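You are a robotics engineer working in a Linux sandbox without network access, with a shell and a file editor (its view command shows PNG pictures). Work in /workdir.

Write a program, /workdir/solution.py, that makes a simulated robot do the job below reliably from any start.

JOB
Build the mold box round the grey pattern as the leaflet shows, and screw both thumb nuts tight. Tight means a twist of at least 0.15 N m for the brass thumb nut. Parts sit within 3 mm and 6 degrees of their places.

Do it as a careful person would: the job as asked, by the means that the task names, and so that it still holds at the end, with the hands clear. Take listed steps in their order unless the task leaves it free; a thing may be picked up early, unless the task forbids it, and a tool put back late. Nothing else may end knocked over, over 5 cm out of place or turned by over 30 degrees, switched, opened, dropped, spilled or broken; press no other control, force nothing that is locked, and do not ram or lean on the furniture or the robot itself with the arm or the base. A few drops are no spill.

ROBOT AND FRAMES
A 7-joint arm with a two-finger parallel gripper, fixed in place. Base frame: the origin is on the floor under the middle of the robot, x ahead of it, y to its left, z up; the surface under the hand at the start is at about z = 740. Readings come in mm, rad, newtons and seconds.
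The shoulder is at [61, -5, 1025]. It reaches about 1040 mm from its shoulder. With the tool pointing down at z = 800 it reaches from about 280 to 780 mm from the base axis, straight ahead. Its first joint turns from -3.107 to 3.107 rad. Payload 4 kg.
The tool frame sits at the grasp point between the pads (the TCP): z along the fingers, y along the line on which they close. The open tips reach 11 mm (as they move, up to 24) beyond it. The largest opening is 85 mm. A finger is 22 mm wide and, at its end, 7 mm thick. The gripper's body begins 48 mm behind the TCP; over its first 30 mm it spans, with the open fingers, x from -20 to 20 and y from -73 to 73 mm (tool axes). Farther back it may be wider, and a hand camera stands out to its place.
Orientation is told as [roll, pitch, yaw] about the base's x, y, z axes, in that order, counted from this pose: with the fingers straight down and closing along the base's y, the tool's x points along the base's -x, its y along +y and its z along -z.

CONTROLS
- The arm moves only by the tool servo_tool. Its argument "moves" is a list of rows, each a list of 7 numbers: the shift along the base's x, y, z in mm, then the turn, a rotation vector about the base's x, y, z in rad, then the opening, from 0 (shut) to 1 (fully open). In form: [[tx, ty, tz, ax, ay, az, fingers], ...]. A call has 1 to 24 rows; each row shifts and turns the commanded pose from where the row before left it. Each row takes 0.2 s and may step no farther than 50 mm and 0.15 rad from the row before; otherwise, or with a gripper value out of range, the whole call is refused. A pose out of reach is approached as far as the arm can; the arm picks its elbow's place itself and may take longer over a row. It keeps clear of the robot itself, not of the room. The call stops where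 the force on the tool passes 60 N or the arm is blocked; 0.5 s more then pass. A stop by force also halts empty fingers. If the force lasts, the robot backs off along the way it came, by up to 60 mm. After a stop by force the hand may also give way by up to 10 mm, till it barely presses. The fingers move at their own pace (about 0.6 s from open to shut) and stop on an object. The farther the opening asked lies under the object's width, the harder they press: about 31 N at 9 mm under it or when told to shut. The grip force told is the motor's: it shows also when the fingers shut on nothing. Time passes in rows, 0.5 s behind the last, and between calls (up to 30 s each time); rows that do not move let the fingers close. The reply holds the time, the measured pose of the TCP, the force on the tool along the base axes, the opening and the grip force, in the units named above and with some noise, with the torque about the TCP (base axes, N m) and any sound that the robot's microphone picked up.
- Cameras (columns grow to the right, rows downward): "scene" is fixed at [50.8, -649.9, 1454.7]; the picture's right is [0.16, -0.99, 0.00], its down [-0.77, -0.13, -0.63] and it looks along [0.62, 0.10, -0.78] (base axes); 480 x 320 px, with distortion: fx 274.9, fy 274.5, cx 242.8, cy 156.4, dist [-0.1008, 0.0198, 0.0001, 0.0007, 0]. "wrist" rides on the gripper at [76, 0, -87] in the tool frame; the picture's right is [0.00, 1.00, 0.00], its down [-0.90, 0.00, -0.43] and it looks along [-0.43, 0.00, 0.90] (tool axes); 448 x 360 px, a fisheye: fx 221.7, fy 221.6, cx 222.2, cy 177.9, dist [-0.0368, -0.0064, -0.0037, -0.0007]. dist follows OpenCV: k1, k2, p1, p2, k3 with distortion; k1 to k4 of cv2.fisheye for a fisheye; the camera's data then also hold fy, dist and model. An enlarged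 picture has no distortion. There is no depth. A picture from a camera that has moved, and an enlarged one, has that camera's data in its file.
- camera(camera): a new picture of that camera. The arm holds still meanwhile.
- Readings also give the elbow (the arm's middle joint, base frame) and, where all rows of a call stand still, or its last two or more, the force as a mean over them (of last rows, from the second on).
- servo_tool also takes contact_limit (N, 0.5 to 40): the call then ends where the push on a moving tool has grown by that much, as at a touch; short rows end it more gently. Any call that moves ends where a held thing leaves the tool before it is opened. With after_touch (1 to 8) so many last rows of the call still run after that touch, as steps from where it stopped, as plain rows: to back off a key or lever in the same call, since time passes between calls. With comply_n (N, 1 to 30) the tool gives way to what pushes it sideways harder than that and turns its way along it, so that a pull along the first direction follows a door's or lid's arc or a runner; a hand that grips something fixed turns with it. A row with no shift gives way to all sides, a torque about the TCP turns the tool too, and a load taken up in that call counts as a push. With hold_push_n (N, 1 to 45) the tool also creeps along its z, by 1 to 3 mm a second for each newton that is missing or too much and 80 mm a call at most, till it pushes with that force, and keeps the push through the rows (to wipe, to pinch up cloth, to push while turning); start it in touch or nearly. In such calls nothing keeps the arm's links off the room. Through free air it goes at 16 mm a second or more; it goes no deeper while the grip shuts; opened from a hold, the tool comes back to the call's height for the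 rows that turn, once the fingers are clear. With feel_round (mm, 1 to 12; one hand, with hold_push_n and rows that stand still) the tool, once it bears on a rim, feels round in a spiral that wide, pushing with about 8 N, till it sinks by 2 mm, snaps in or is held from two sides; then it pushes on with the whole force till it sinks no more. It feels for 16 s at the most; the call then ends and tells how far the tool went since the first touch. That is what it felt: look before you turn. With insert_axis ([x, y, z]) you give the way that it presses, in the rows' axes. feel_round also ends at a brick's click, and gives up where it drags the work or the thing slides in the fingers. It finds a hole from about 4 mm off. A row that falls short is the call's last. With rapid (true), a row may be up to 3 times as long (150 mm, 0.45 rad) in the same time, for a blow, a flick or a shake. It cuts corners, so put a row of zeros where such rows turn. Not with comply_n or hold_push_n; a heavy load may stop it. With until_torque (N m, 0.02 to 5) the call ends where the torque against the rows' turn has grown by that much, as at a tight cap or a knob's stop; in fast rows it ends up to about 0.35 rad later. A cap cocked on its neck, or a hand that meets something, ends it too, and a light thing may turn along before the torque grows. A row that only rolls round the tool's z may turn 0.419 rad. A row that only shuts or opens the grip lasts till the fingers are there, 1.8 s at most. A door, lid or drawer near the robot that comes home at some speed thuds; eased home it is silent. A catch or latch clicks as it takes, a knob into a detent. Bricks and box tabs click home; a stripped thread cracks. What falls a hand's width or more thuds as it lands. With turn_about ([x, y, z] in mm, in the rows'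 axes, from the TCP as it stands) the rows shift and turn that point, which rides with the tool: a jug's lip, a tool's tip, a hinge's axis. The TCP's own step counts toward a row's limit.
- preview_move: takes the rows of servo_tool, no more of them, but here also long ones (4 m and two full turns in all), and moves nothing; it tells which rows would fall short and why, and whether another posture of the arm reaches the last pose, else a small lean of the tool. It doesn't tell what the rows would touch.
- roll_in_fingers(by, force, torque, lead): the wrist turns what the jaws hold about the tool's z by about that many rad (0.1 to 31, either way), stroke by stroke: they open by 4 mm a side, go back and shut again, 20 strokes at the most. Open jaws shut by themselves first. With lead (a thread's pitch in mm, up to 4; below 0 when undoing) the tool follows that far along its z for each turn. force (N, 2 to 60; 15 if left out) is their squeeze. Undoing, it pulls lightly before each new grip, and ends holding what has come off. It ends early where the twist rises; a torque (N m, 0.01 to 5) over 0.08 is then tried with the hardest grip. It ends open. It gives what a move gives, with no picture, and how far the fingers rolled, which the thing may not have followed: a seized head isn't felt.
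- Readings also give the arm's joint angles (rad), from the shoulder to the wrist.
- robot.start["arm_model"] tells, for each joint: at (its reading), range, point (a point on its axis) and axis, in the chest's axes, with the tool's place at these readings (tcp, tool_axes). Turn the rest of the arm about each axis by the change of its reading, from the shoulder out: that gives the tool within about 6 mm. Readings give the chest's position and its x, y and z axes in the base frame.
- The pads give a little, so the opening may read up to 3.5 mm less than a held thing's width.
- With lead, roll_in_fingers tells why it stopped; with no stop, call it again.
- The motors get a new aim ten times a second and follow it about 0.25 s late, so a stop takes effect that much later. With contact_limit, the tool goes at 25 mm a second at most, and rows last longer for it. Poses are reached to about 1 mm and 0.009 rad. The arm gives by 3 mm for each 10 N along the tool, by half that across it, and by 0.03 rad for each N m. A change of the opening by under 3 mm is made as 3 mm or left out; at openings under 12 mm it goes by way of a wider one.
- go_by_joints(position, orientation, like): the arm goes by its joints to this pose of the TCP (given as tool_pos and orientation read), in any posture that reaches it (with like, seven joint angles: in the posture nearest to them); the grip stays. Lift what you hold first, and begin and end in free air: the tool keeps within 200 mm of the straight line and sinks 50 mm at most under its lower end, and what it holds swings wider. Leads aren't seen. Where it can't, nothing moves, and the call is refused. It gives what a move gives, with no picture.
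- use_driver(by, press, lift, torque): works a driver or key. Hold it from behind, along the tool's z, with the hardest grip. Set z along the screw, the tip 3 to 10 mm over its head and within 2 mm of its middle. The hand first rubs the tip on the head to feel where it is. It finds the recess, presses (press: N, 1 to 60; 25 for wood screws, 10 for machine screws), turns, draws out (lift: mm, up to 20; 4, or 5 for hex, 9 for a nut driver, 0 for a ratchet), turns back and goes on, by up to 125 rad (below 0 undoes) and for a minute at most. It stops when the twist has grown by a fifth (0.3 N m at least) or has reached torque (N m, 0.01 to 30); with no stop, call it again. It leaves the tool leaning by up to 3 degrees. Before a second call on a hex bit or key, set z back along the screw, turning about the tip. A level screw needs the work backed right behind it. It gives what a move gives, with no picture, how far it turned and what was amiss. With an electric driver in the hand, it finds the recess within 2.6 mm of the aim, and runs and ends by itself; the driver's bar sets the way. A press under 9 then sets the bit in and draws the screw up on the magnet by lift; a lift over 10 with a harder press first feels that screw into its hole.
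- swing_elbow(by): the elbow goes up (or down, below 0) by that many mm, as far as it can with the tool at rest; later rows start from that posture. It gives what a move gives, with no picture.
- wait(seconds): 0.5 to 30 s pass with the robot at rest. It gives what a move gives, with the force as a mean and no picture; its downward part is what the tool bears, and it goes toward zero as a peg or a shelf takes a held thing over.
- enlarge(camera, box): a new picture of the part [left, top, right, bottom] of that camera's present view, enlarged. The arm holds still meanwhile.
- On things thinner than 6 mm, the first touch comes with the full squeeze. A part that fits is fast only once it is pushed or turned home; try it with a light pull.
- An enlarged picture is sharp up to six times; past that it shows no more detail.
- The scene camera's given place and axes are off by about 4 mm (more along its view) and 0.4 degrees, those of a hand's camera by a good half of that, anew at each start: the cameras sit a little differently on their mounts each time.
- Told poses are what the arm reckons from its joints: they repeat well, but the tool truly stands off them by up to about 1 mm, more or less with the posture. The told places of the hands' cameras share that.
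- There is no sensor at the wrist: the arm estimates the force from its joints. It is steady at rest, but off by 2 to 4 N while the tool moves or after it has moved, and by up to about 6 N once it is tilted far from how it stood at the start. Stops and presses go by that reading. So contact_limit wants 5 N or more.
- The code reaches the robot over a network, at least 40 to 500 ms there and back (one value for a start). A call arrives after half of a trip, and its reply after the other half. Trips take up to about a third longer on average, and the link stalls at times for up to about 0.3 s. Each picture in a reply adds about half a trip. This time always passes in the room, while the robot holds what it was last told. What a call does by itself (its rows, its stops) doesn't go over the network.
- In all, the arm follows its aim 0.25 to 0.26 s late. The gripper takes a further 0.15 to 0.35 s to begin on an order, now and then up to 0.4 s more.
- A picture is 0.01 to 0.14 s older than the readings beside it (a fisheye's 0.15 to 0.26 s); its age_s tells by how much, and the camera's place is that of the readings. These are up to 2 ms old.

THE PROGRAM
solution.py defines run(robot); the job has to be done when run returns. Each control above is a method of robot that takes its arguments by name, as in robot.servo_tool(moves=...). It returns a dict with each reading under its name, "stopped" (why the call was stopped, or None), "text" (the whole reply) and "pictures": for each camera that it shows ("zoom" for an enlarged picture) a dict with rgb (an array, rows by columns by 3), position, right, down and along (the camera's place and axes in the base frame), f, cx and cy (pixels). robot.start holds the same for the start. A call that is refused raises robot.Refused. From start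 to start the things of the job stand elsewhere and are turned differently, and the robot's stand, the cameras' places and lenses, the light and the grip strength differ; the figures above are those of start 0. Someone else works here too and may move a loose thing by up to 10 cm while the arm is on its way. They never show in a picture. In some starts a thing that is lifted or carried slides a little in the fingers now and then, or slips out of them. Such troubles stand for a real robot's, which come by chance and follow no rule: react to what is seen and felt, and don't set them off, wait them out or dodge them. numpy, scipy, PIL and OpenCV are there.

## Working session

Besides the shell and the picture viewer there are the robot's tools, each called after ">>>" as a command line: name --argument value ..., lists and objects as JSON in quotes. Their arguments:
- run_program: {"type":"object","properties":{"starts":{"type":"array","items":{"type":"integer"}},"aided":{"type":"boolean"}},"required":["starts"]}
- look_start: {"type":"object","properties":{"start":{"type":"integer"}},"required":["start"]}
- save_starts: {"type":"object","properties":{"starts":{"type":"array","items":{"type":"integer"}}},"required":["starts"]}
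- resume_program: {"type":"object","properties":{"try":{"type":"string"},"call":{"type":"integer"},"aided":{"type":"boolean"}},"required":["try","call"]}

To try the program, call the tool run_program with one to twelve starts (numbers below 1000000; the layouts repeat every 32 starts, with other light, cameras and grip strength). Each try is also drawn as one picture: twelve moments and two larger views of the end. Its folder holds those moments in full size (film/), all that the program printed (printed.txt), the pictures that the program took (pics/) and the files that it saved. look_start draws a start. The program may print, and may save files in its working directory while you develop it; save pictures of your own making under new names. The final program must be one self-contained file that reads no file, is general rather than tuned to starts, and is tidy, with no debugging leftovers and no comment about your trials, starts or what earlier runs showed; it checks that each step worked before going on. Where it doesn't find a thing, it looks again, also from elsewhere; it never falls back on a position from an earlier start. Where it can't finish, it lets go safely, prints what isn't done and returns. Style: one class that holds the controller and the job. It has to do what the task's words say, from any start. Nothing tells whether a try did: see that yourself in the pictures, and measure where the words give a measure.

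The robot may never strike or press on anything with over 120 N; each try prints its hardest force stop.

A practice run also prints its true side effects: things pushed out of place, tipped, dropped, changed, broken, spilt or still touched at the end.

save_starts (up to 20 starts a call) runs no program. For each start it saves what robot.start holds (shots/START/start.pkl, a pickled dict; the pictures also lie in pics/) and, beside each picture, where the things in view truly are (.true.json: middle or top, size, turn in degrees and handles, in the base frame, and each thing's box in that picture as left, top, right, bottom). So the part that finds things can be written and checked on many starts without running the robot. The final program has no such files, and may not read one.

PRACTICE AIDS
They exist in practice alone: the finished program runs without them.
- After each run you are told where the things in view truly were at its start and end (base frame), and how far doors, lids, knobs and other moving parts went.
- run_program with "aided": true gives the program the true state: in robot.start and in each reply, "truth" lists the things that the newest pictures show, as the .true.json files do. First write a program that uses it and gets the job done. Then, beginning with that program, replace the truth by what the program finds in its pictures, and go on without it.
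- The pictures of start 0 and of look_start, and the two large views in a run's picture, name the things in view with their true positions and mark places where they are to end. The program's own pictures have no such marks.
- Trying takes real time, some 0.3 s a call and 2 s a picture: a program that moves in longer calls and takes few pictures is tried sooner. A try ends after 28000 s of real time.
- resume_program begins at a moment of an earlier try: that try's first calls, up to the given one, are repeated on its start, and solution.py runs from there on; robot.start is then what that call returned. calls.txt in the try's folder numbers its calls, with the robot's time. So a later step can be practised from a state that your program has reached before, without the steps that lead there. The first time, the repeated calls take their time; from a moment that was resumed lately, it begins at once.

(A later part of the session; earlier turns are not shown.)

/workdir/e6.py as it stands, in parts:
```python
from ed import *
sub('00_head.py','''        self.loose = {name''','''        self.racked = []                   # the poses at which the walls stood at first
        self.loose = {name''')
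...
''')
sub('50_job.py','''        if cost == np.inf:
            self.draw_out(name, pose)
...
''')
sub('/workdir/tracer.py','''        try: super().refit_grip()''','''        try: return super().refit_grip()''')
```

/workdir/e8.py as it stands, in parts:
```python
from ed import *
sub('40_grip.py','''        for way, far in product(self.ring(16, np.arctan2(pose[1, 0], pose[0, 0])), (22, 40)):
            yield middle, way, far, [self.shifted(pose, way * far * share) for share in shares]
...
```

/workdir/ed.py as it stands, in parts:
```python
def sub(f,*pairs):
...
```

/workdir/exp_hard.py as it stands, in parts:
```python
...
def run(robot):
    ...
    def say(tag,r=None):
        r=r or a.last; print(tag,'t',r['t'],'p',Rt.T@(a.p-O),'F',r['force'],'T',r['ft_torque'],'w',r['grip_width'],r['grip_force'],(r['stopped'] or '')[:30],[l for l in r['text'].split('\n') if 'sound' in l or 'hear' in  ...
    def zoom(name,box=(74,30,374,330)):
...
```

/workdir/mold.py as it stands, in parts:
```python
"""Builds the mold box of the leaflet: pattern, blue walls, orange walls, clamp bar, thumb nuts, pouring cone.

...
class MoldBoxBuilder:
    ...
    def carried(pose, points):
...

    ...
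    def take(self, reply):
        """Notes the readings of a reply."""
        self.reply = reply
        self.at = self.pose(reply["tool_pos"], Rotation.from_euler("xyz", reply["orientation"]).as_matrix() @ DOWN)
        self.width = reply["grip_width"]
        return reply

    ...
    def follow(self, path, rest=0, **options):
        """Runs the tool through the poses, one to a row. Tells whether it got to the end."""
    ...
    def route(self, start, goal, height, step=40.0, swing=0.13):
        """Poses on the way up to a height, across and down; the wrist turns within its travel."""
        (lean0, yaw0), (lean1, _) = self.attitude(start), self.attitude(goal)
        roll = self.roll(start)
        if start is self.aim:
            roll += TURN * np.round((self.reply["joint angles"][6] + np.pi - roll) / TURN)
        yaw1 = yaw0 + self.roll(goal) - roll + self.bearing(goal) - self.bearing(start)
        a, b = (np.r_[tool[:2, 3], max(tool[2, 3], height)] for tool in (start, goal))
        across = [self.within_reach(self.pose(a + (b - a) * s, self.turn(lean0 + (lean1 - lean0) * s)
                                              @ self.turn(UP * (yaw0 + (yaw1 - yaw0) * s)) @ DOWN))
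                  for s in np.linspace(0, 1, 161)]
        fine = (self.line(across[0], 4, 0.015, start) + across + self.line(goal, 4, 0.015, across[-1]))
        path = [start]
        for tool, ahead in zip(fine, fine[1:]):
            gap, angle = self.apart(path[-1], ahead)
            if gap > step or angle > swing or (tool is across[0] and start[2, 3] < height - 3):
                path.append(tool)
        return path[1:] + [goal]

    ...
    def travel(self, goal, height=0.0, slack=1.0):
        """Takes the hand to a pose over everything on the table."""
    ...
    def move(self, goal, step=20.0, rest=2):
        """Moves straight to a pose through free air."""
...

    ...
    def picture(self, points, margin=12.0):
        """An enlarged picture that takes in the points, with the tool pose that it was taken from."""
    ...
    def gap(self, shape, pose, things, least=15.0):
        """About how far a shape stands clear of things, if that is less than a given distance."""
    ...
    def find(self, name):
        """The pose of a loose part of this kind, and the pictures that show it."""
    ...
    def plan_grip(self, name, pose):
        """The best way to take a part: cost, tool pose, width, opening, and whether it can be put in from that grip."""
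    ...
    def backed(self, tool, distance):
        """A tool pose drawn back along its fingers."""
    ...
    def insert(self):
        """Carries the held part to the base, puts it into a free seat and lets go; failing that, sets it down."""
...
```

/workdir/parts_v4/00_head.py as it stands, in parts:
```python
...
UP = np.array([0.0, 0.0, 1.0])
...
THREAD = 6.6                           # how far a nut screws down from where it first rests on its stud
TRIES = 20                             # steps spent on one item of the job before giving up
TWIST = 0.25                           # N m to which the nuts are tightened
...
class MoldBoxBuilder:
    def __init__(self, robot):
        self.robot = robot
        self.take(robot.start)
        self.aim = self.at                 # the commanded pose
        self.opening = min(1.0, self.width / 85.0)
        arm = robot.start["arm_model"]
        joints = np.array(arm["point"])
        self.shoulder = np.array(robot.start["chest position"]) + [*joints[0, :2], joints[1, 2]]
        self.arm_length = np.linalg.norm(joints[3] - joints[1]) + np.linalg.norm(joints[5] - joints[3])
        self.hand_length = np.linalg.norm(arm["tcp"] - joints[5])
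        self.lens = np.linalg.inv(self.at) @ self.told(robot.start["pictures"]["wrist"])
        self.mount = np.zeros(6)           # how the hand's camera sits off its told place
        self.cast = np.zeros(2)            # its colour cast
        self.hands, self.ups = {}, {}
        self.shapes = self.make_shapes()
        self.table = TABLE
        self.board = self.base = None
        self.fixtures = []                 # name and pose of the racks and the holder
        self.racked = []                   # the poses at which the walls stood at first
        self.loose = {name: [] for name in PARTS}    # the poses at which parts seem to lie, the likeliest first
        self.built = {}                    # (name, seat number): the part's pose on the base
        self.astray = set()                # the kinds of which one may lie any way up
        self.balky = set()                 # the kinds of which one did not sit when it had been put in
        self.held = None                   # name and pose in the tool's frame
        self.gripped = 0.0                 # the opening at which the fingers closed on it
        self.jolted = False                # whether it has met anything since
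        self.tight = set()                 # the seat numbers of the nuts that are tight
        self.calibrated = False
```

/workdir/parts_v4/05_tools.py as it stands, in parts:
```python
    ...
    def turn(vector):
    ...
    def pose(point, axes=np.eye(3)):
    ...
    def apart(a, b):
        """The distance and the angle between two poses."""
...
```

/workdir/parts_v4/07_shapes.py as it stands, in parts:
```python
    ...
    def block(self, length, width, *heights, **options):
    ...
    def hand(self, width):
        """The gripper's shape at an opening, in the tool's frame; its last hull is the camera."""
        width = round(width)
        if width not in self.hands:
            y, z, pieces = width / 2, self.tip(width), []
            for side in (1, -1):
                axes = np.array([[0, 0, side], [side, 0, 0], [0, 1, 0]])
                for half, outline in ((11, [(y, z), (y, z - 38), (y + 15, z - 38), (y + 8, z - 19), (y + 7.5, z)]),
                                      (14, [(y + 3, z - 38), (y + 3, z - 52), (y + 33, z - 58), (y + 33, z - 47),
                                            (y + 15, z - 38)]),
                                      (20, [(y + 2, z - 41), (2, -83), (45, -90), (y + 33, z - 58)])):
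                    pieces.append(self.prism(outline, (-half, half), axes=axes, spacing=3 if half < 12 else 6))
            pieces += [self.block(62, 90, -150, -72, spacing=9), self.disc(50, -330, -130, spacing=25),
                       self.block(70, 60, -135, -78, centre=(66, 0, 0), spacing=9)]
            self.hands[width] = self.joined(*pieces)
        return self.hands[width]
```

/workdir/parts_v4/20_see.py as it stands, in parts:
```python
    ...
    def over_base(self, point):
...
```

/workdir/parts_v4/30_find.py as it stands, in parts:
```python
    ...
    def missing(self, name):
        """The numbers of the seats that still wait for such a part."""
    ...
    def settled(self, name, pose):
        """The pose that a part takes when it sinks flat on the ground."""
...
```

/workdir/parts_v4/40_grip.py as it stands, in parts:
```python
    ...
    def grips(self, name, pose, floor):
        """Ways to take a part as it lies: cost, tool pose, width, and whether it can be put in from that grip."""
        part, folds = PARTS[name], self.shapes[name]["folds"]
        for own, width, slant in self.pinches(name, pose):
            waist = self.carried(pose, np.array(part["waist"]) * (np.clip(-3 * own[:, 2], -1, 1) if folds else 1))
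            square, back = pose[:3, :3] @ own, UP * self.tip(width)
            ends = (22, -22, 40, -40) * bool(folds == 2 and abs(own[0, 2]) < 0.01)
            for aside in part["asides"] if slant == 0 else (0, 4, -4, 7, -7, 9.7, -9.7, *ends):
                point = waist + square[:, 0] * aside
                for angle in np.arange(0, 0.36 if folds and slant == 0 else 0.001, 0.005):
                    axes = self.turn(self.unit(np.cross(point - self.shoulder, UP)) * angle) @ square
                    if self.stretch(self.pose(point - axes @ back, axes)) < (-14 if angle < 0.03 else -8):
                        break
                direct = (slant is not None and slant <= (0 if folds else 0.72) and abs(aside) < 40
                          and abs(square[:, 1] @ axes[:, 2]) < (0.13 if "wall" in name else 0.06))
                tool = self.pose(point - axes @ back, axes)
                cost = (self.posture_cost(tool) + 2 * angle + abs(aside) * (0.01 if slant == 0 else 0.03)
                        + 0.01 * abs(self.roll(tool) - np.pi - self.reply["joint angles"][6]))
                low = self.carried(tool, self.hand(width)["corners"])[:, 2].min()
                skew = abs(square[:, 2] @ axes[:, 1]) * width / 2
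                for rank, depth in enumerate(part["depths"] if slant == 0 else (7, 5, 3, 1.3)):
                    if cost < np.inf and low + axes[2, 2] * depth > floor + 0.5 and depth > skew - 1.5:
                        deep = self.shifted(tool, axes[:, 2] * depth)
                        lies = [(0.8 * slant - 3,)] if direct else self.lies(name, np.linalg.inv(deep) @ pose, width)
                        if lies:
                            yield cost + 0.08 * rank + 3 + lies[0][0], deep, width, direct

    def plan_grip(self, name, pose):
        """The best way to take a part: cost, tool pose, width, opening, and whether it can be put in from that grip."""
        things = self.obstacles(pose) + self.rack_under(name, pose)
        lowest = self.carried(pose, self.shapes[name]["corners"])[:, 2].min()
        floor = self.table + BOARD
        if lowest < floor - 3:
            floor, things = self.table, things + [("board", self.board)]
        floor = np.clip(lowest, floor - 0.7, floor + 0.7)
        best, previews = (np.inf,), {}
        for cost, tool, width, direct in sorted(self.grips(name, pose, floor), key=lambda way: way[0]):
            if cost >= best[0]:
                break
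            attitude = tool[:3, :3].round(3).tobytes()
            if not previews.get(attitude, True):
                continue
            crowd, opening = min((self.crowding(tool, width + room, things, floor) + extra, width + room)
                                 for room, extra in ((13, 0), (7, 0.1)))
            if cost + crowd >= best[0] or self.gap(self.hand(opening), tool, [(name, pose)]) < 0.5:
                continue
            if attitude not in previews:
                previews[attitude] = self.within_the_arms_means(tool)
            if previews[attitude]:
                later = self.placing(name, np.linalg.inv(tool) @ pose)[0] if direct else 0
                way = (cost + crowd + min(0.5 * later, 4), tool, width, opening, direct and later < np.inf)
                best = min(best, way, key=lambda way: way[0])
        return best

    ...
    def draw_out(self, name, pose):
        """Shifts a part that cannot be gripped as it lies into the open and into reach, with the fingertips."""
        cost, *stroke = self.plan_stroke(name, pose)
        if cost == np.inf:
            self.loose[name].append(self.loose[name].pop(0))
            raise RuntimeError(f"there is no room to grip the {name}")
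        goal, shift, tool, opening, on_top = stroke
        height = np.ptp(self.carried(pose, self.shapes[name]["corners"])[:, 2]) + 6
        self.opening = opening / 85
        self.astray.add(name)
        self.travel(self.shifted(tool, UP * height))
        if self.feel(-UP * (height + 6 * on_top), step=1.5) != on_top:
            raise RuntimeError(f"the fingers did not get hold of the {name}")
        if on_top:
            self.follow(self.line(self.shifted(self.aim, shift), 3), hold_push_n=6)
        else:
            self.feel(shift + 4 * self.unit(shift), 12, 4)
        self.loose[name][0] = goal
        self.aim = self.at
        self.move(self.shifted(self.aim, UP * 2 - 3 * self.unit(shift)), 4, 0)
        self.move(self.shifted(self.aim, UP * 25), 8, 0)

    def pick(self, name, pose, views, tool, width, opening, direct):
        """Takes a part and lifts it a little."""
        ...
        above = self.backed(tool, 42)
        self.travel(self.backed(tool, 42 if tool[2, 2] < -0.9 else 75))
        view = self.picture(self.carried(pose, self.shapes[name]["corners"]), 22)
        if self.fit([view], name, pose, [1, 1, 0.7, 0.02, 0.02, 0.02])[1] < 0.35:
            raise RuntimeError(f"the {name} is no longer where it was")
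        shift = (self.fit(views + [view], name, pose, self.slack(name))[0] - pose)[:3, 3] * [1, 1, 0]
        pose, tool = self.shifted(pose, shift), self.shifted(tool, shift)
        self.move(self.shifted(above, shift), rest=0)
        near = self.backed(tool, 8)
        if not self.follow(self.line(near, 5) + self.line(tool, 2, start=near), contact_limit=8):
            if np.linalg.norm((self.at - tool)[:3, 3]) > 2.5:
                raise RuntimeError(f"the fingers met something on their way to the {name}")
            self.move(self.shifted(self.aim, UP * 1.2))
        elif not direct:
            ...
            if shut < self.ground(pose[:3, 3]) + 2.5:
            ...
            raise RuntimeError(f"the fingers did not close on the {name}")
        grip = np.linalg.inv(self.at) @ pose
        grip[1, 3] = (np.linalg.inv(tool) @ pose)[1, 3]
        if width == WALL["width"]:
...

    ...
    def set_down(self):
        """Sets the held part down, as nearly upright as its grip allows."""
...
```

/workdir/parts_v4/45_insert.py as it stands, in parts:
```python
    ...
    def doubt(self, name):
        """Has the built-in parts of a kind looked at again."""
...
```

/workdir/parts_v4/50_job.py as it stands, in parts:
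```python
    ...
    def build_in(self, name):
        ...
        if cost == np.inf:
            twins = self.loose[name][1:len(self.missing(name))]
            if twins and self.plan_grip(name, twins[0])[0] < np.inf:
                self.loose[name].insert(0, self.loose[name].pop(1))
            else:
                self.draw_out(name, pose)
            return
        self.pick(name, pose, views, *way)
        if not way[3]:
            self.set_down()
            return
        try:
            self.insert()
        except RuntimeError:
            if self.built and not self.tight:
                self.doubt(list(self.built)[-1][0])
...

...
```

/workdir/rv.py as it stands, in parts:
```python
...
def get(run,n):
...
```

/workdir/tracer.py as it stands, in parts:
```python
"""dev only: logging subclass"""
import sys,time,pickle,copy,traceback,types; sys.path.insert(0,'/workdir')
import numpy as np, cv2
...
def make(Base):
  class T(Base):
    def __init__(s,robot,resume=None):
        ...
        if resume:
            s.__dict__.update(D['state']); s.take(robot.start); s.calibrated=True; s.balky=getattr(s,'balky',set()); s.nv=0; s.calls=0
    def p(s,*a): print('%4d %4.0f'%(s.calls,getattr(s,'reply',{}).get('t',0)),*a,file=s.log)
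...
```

View /tmp/a.png

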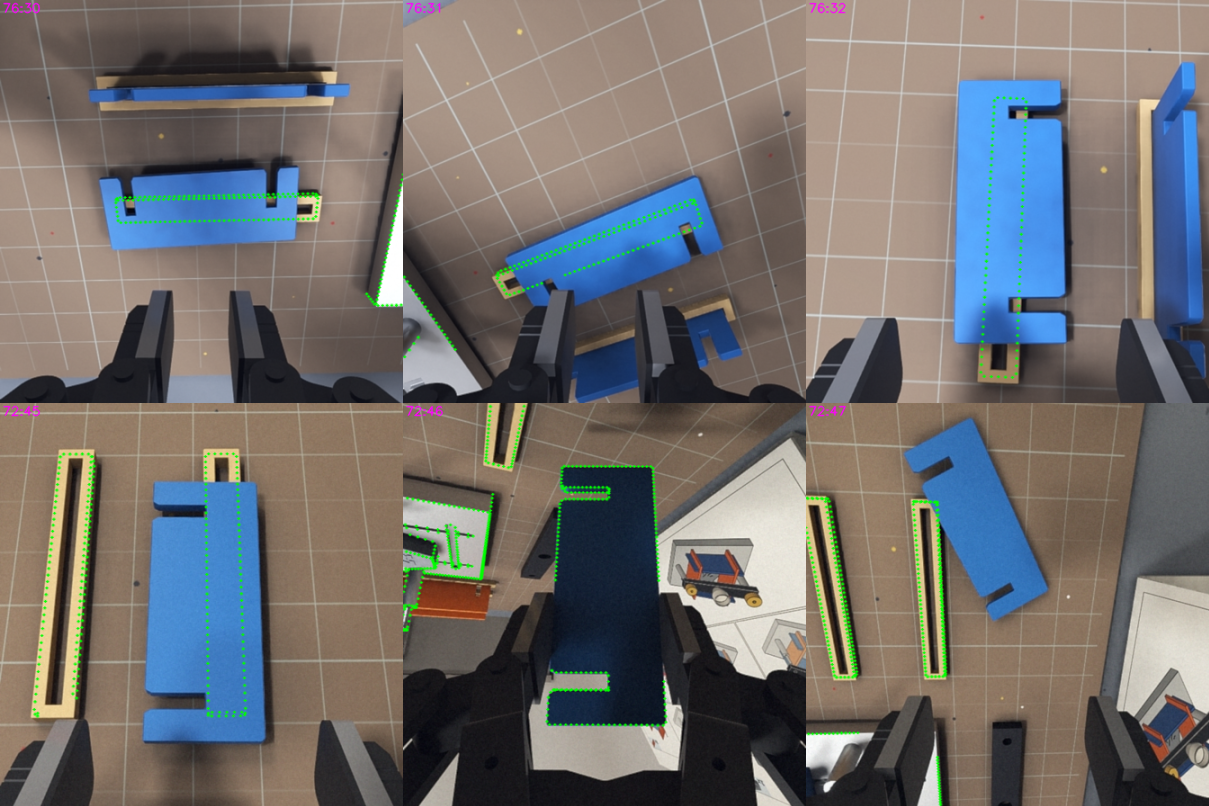

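```bash
cd /workdir && grep -E "stop touch" runs/022_start76/log.txt | tail -19 | cut -c1-90 | head -8; python - <<'E'
from rv import *
for n in (30,33,36,60):
    m,v=get('022_start76',n); print([(t['centre'],t['tilt'],t['yaw']) for t in v['truth'] if 'blue' in t['name']])
E
cat > solution.py <<'E'
import sys; sys.path.insert(0,'/workdir')
import tracer
from mold import *
def run(robot):
    s=tracer.make(MoldBoxBuilder)(robot,'/workdir/runs/022_start76/state_95_blue_wall.pkl')
    n='blue wall'; P,views=s.find(n); c,tool,w,o,d=s.plan_grip(n,P)
    s.opening=o/85; s.travel(s.backed(tool,75)); s.move(s.backed(tool,42)); print(s.reply['force'],s.reply['joint angles'])
    for b in range(38,-1,-4):
        s.follow([s.backed(tool,b)]); print(b,s.reply['tool_pos'],s.reply['force'],s.reply['ft_torque'],s.reply['joint angles'],s.reply['stopped'])
        if b in(18,10): s.picture(s.carried(P,s.shapes[n]['corners']),122)
E
ls runs/022_start76/state_9*
```

```text
 105  210   stop touch [641.8, 284.0, 792.4] [-2.0, 0.8, -2.4]
 116  233   stop touch [640.9, 282.0, 792.8] [-1.1, 0.0, -0.8]
 127  256   stop touch [641.2, 281.5, 792.7] [-2.5, 1.1, -2.0]
 138  280   stop touch [641.7, 283.1, 792.9] [-3.8, -0.3, -0.3]
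 149  302   stop touch [639.7, 281.3, 792.4] [-3.9, 0.4, 0.4]
 160  324   stop touch [642.1, 282.2, 793.6] [-3.3, 0.1, -0.2]
 171  347   stop touch [641.8, 282.9, 792.7] [-3.8, 0.7, 0.4]
 182  369   stop touch [640.4, 281.2, 792.6] [-2.1, -2.3, -2.1]
[([640.0, 319.0, 758.0], 90, -88.0), ([703.0, 310.0, 771.0], 0, -90.0)]
[([640.0, 319.0, 758.0], 90, -88.0), ([703.0, 310.0, 771.0], 0, -90.0)]
[([640.0, 319.0, 758.0], 90, -88.0), ([703.0, 310.0, 771.0], 0, -90.0)]
[([640.0, 319.0, 758.0], 90, -88.0), ([703.0, 310.0, 771.0], 0, -90.0)]
runs/022_start76/state_90_pattern.pkl
runs/022_start76/state_95_blue_wall.pkl
```

>>> resume_program --try "022_start76" --call 95 --aided true

```text
start 76: the program ran to its end; ended at 219 s after 20 calls; force stops 0; side effects: mold base is still touched; picture: runs/023_start76/film.png
truly, at the start (base frame, mm): grooved mold base middle [638.0, 120.0, 789.0], turned -90.0 degrees; grey hexagon pattern middle [441.0, 43.0, 748.0], turned -44.0 degrees; blue mold wall middle [638.0, 310.0, 771.0], turned -90.0 degrees; orange mold wall middle [663.0, -35.0, 771.0], turned 0.0 degrees; blue mold wall middle [703.0, 310.0, 771.0], turned -90.0 degrees; orange mold wall middle [663.0, -97.0, 771.0], turned 0.0 degrees; black clamp bar middle [792.0, 149.0, 754.0], turned 96.0 degrees; white pouring cone middle [531.0, 25.0, 767.0], turned -52.0 degrees; brass thumb nut middle [549.0, -70.0, 756.0], turned -21.0 degrees; brass thumb nut middle [451.0, -95.0, 747.0], turned -2.0 degrees; brown project board middle [668.0, 120.0, 750.0], turned -90.0 degrees
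truly, at the end (base frame, mm): grooved mold base middle [638.0, 120.0, 789.0], turned -90.0 degrees; grey hexagon pattern middle [639.0, 120.0, 769.0], turned -90.0 degrees; blue mold wall middle [640.0, 319.0, 758.0], turned -88.0 degrees; orange mold wall middle [663.0, -35.0, 771.0], turned 0.0 degrees; blue mold wall middle [703.0, 310.0, 771.0], turned -90.0 degrees; orange mold wall middle [663.0, -97.0, 771.0], turned 0.0 degrees; black clamp bar middle [792.0, 149.0, 754.0], turned 96.0 degrees; white pouring cone middle [531.0, 25.0, 767.0], turned -52.0 degrees; brass thumb nut middle [549.0, -70.0, 756.0], turned -21.0 degrees; brass thumb nut middle [451.0, -95.0, 747.0], turned -2.0 degrees; brown project board middle [668.0, 120.0, 750.0], turned -90.0 degrees; white tub middle [738.0, 536.0, 751.0], turned -90.0 degrees; black packet middle [653.0, 574.0, 749.0], turned -87.0 degrees; small red hexagon middle [563.0, 580.0, 748.0], turned -90.0 degrees; gold tub middle [738.0, 596.0, 751.0], turned -90.0 degrees; leaflet middle [940.0, 120.0, 873.0], turned -90.0 degrees
truly, parts that move: brown kit box inner wall turns from 90 (shut) to 0 (open) degrees: -0 at the start, -0 to -0 on the way, -0 at the end
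[-2.3, -0.6, -4.2] [-0.276, 1.21, -0.983, 1.25, 0.368, 0.841, 1.206]
38 [641.2, 271.0, 809.9] [-2.1, -0.7, -3.7] [0.27, -0.33, 0.08] [-0.271, 1.215, -0.981, 1.25, 0.37, 0.836, 1.204] None
34 [641.8, 273.4, 807.0] [-2.6, 0.0, -2.5] [0.02, -0.23, 0.08] [-0.265, 1.22, -0.977, 1.248, 0.372, 0.831, 1.204] None
30 [641.6, 275.7, 804.1] [-1.6, -0.5, -2.7] [0.28, -0.28, 0.13] [-0.26, 1.223, -0.974, 1.248, 0.372, 0.824, 1.203] None
26 [641.7, 277.9, 800.8] [-1.6, 0.5, -2.0] [0.11, -0.33, 0.19] [-0.257, 1.229, -0.972, 1.248, 0.374, 0.819, 1.201] None
22 [641.4, 280.7, 797.8] [-3.4, 0.5, -3.2] [0.01, -0.37, -0.12] [-0.25, 1.234, -0.969, 1.246, 0.375, 0.812, 1.201] None
18 [641.2, 282.4, 794.2] [-3.5, 1.9, -0.4] [-0.17, -0.45, -0.1] [-0.246, 1.237, -0.965, 1.246, 0.377, 0.806, 1.199] None
14 [641.4, 283.9, 792.5] [-2.7, 0.0, 1.0] [-0.21, -0.5, -0.01] [-0.241, 1.239, -0.962, 1.243, 0.379, 0.805, 1.197] None
10 [642.0, 284.2, 791.5] [-2.2, -2.8, 4.7] [-0.57, -0.33, 0.01] [-0.232, 1.234, -0.953, 1.243, 0.382, 0.801, 1.187] None
6 [640.4, 291.1, 784.5] [-3.1, 3.8, -1.8] [-0.04, -0.3, -0.11] [-0.223, 1.248, -0.951, 1.243, 0.382, 0.789, 1.19] None
2 [640.5, 292.4, 782.3] [-2.0, 2.8, 0.1] [-0.34, -0.46, -0.12] [-0.227, 1.262, -0.974, 1.241, 0.421, 0.791, 1.166] None
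```

```bash
cd /workdir && ls runs/023_start76/film | tail -3; python - <<'E'
from rv import *
import cv2
m,v=get('023_start76',5) if glob.glob('runs/023_start76/v005.pkl') else get('023_start76',4)
print(v['tool'], m.carried(np.linalg.inv(v['tool'])@m.base,np.array([[72,0,63.5],[-72,0,63.5]])))
print(m.gap(m.hand(57),v['tool'],[('base',m.base)],60))
im=cv2.imread('runs/023_start76/film.png'); print(im.shape); cv2.imwrite('/tmp/a.png',cv2.resize(im[600:,:640],None,fx=1.6,fy=1.6))
E
```

```text
09_178s.png
10_201s.png
11_219s.png
[[ -0.03   1.    -0.01 642.  ]
 [  0.82   0.03   0.57 284.2 ]
 [  0.57   0.01  -0.82 791.5 ]
 [  0.     0.     0.     1.  ]] [[ -54.53   -6.33  -83.73]
 [-172.31  -11.2  -166.43]]
21.149307641720483
(1000, 1280, 3)
```

View /tmp/a.png

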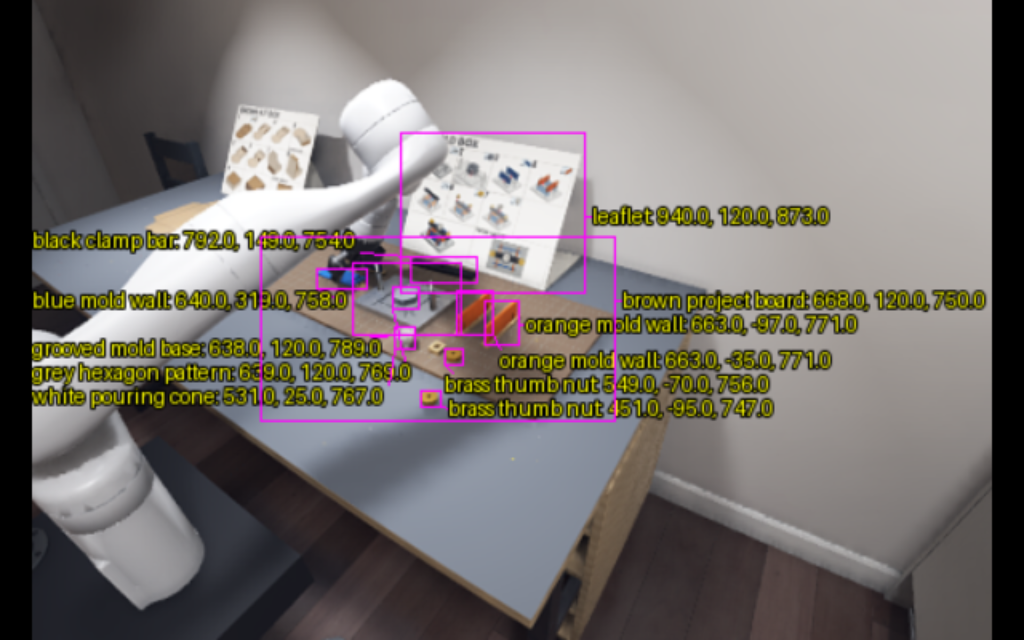

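```bash
cd /workdir && python - <<'E'
import cv2
im=cv2.imread('runs/023_start76/film/11_219s.png'); print(im.shape)
h,w=im.shape[:2]
c=im[int(h*.3):int(h*.56),int(w*.24):int(w*.52)]
c=cv2.resize(c,None,fx=5,fy=5,interpolation=cv2.INTER_CUBIC)
cv2.imwrite('/tmp/a.png',(255*(c/255.)**0.6).astype('uint8'))
E
ls runs/022_start76/pics | head; ls runs/023_start76/pics | tail -4
```

```text
(400, 640, 3)
000_scene.json
000_scene.png
000_wrist.json
000_wrist.png
005_zoom.json
005_zoom.png
008_zoom.json
008_zoom.png
010_zoom.json
010_zoom.png
134_zoom.json
134_zoom.png
137_zoom.json
137_zoom.png
```

View /tmp/a.png

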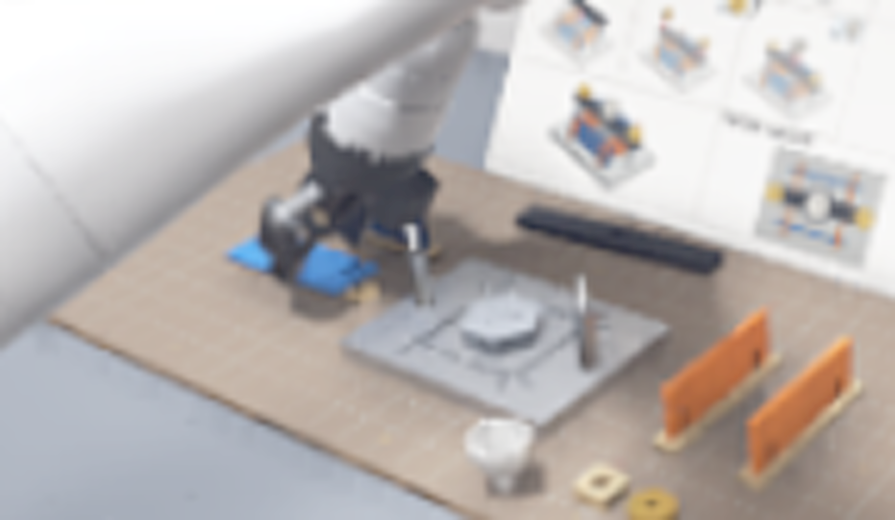

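```bash
cd /workdir && export OMP_NUM_THREADS=1; cat > e9.py <<'E'
from ed import *
sub('07_shapes.py','''                       self.block(70, 60, -135, -78, centre=(66, 0, 0), spacing=9)]''',
'''                       self.block(26, 70, -150, -78, centre=(-44, 0, 0), spacing=9),
                       self.block(70, 60, -135, -78, centre=(66, 0, 0), spacing=9)]''')
sub('00_head.py','TRIES = 20 ','TRIES = 30 ','''        self.held = None  ''','''        self.spoilt = []                   # the tool poses of grips that failed
        self.held = None  ''')
sub('40_grip.py','9.7, -9.7','10, -10','(7, 5, 3, 1.3)','(7, 5, 3, 1)',
'''            if cost + crowd >= best[0] or self.gap(''','''            crowd += 1.5 * sum(max(np.array(self.apart(tool, other)) / (15, 0.25)) < 1 for other in self.spoilt)
            if cost + crowd >= best[0] or self.gap(''',
'''        near = self.backed(tool, 8)
''','''        near = self.backed(tool, 8)
        self.spoilt.append(tool)
''',
'''        grip = np.linalg.inv(self.at) @ pose
''','''        self.spoilt.pop()
        grip = np.linalg.inv(self.at) @ pose
''')
sub('50_job.py','''        if cost == np.inf:
            twins = self.loose[name][1:len(self.missing(name))]
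            if twins and self.plan_grip(name, twins[0])[0] < np.inf:
                self.loose[name].insert(0, self.loose[name].pop(1))
            else:
                self.draw_out(name, pose)
            return
        self.pick(name, pose, views, *way)
        if not way[3]:
            self.set_down()
            return
        try:
            self.insert()
        except RuntimeError:
            if self.built and not self.tight:
                self.doubt(list(self.built)[-1][0])
            raise
''','''        twins = self.loose[name][1:len(self.missing(name))]
        if cost > 3 and twins and not self.over_base(pose[:3, 3]) and self.plan_grip(name, twins[0])[0] < cost - 2:
            self.loose[name].insert(0, self.loose[name].pop(1))
        elif cost == np.inf:
            self.draw_out(name, pose)
        else:
            self.pick(name, pose, views, *way)
            try:
                self.insert() if way[3] else self.set_down()
            except RuntimeError:
                if self.built and not self.tight:
                    self.doubt(list(self.built)[-1][0])
                raise
''')
sub('/workdir/tracer.py',"s.balky=getattr(s,'balky',set()); ","")
E
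python e9.py && sh build.sh && cat > t28.py <<'E'
from rv import *
import time,itertools
m,v=get('022_start71',45); m.within_the_arms_means=lambda t:True; n='blue wall'
for p in ([628.5,-306.8],[560,-280],[690,-340]):
  out=[]
  for y in range(0,180,30):
    P=m.settled(n,m.pose([*p,751.5],m.turn(UP*np.radians(y))@m.turn([np.pi/2,0,0]))); m.loose[n]=[P]
    r=m.plan_grip(n,P); out.append('%.1f/%.0f'%(r[0],np.degrees(np.arccos(-r[1][2,2]))) if r[0]<np.inf else 'inf')
  print(p,out)
E
python t28.py; ls runs/022_start71/state_1[34]*; ls runs/022_start72/state_1[4567]*;  ls runs/022_start77/state_12*; sed -n '/plan 10.60/,$p' runs/022_start77/log.txt | grep -E "!!!|stop|picked|rest at|examine" | head -12 | cut -c1-170
```

```text
[628.5, -306.8] ['7.7/54', '7.7/54', '7.8/45', '7.7/54', '7.7/54', '7.7/54']
[560, -280] ['7.7/54', '7.7/54', '7.8/45', '7.7/54', '7.7/54', '7.8/45']
[690, -340] ['7.7/54', '7.7/54', '9.3/0', '7.7/54', '7.7/54', '7.7/54']
runs/022_start71/state_132_blue_wall.pkl
runs/022_start71/state_137_blue_wall.pkl
runs/022_start71/state_147_blue_wall.pkl
runs/022_start72/state_142_blue_wall.pkl
runs/022_start72/state_147_blue_wall.pkl
runs/022_start72/state_168_blue_wall.pkl
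runs/022_start77/state_121_blue_wall.pkl
 133  252 picked w 44.4 [-39.9   0.   20.5] t89.7 y0.2
 133  252 rest at [ 596.3 -240.   750.5] t90.0 y-4.8 2.6s
 137  263   stop touch [636.0, -244.6, 771.4] [0.5, 0.0, 2.2]
 143  278 examine blue wall [43, 44] [ 596.6 -240.9  750.5] t90.0 y175.3 0.66 ERR [-0.45  0.1  -0.46] y0.3 tilt 90 3s
 148  287   stop touch [596.0, -242.4, 767.5] [-0.7, 0.7, 2.7]
 151  294 picked w 44.0 [ 0.1  0.  19.5] t89.7 y180.0
 151  294 rest at [ 676.2 -282.3  751.5] t90.0 y152.8 1.6s
 153  299   stop touch [675.5, -284.1, 770.2] [1.3, 0.3, 2.1]
 159  312 examine blue wall [46, 47] [ 675.6 -284.3  750.5] t90.0 y153.1 0.66 ERR [-0.42  0.67 -0.46] y0.1 tilt 90 2s
 164  321   stop touch [676.5, -285.8, 767.4] [1.4, 2.3, 2.4]
 167  328 picked w 44.0 [-1.7 -0.  19.5] t89.7 y180.0
 167  328 rest at [ 615.1 -245.3  751.5] t90.0 y153.1 2.0s
```

```bash
cd /workdir; ls; wc -l mold.py; cat solution.py | head -30
```

```text
__pycache__
build.sh
cal.pkl
cal0.npy
ck.py
cols.pkl
dev.py
dev_solution.py
e1.py
e2.py
e3.py
e4.py
e5.py
e6.py
e7.py
e8.py
e9.py
ed.py
exp_hard.py
fault_solution.py
faults.py
g1.py
g2.py
geo.py
lg.sh
lib.py
mold.py
mold_old.py
mont.py
parts
parts_v1
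parts_v2
parts_v3
parts_v4
pics
runs
rv.py
shots
slips.py
solution.py
start0
t1.py
t10.py
t11.py
t12.py
t13.py
t14.py
t15.py
t16.py
t17.py
t18.py
t19.py
t2.py
t20.py
t21.py
t22.py
t23.py
t24.py
t25.py
t26.py
t27.py
t28.py
t3.py
t4.py
t5.py
t6.py
t7.py
t8.py
t9.py
tr.py
tracer.py
tt.py
vm.py
1637 mold.py
import sys; sys.path.insert(0,'/workdir')
import tracer
from mold import *
def run(robot):
    s=tracer.make(MoldBoxBuilder)(robot,'/workdir/runs/022_start76/state_95_blue_wall.pkl')
    n='blue wall'; P,views=s.find(n); c,tool,w,o,d=s.plan_grip(n,P)
    s.opening=o/85; s.travel(s.backed(tool,75)); s.move(s.backed(tool,42)); print(s.reply['force'],s.reply['joint angles'])
    for b in range(38,-1,-4):
        s.follow([s.backed(tool,b)]); print(b,s.reply['tool_pos'],s.reply['force'],s.reply['ft_torque'],s.reply['joint angles'],s.reply['stopped'])
        if b in(18,10): s.picture(s.carried(P,s.shapes[n]['corners']),122)
```

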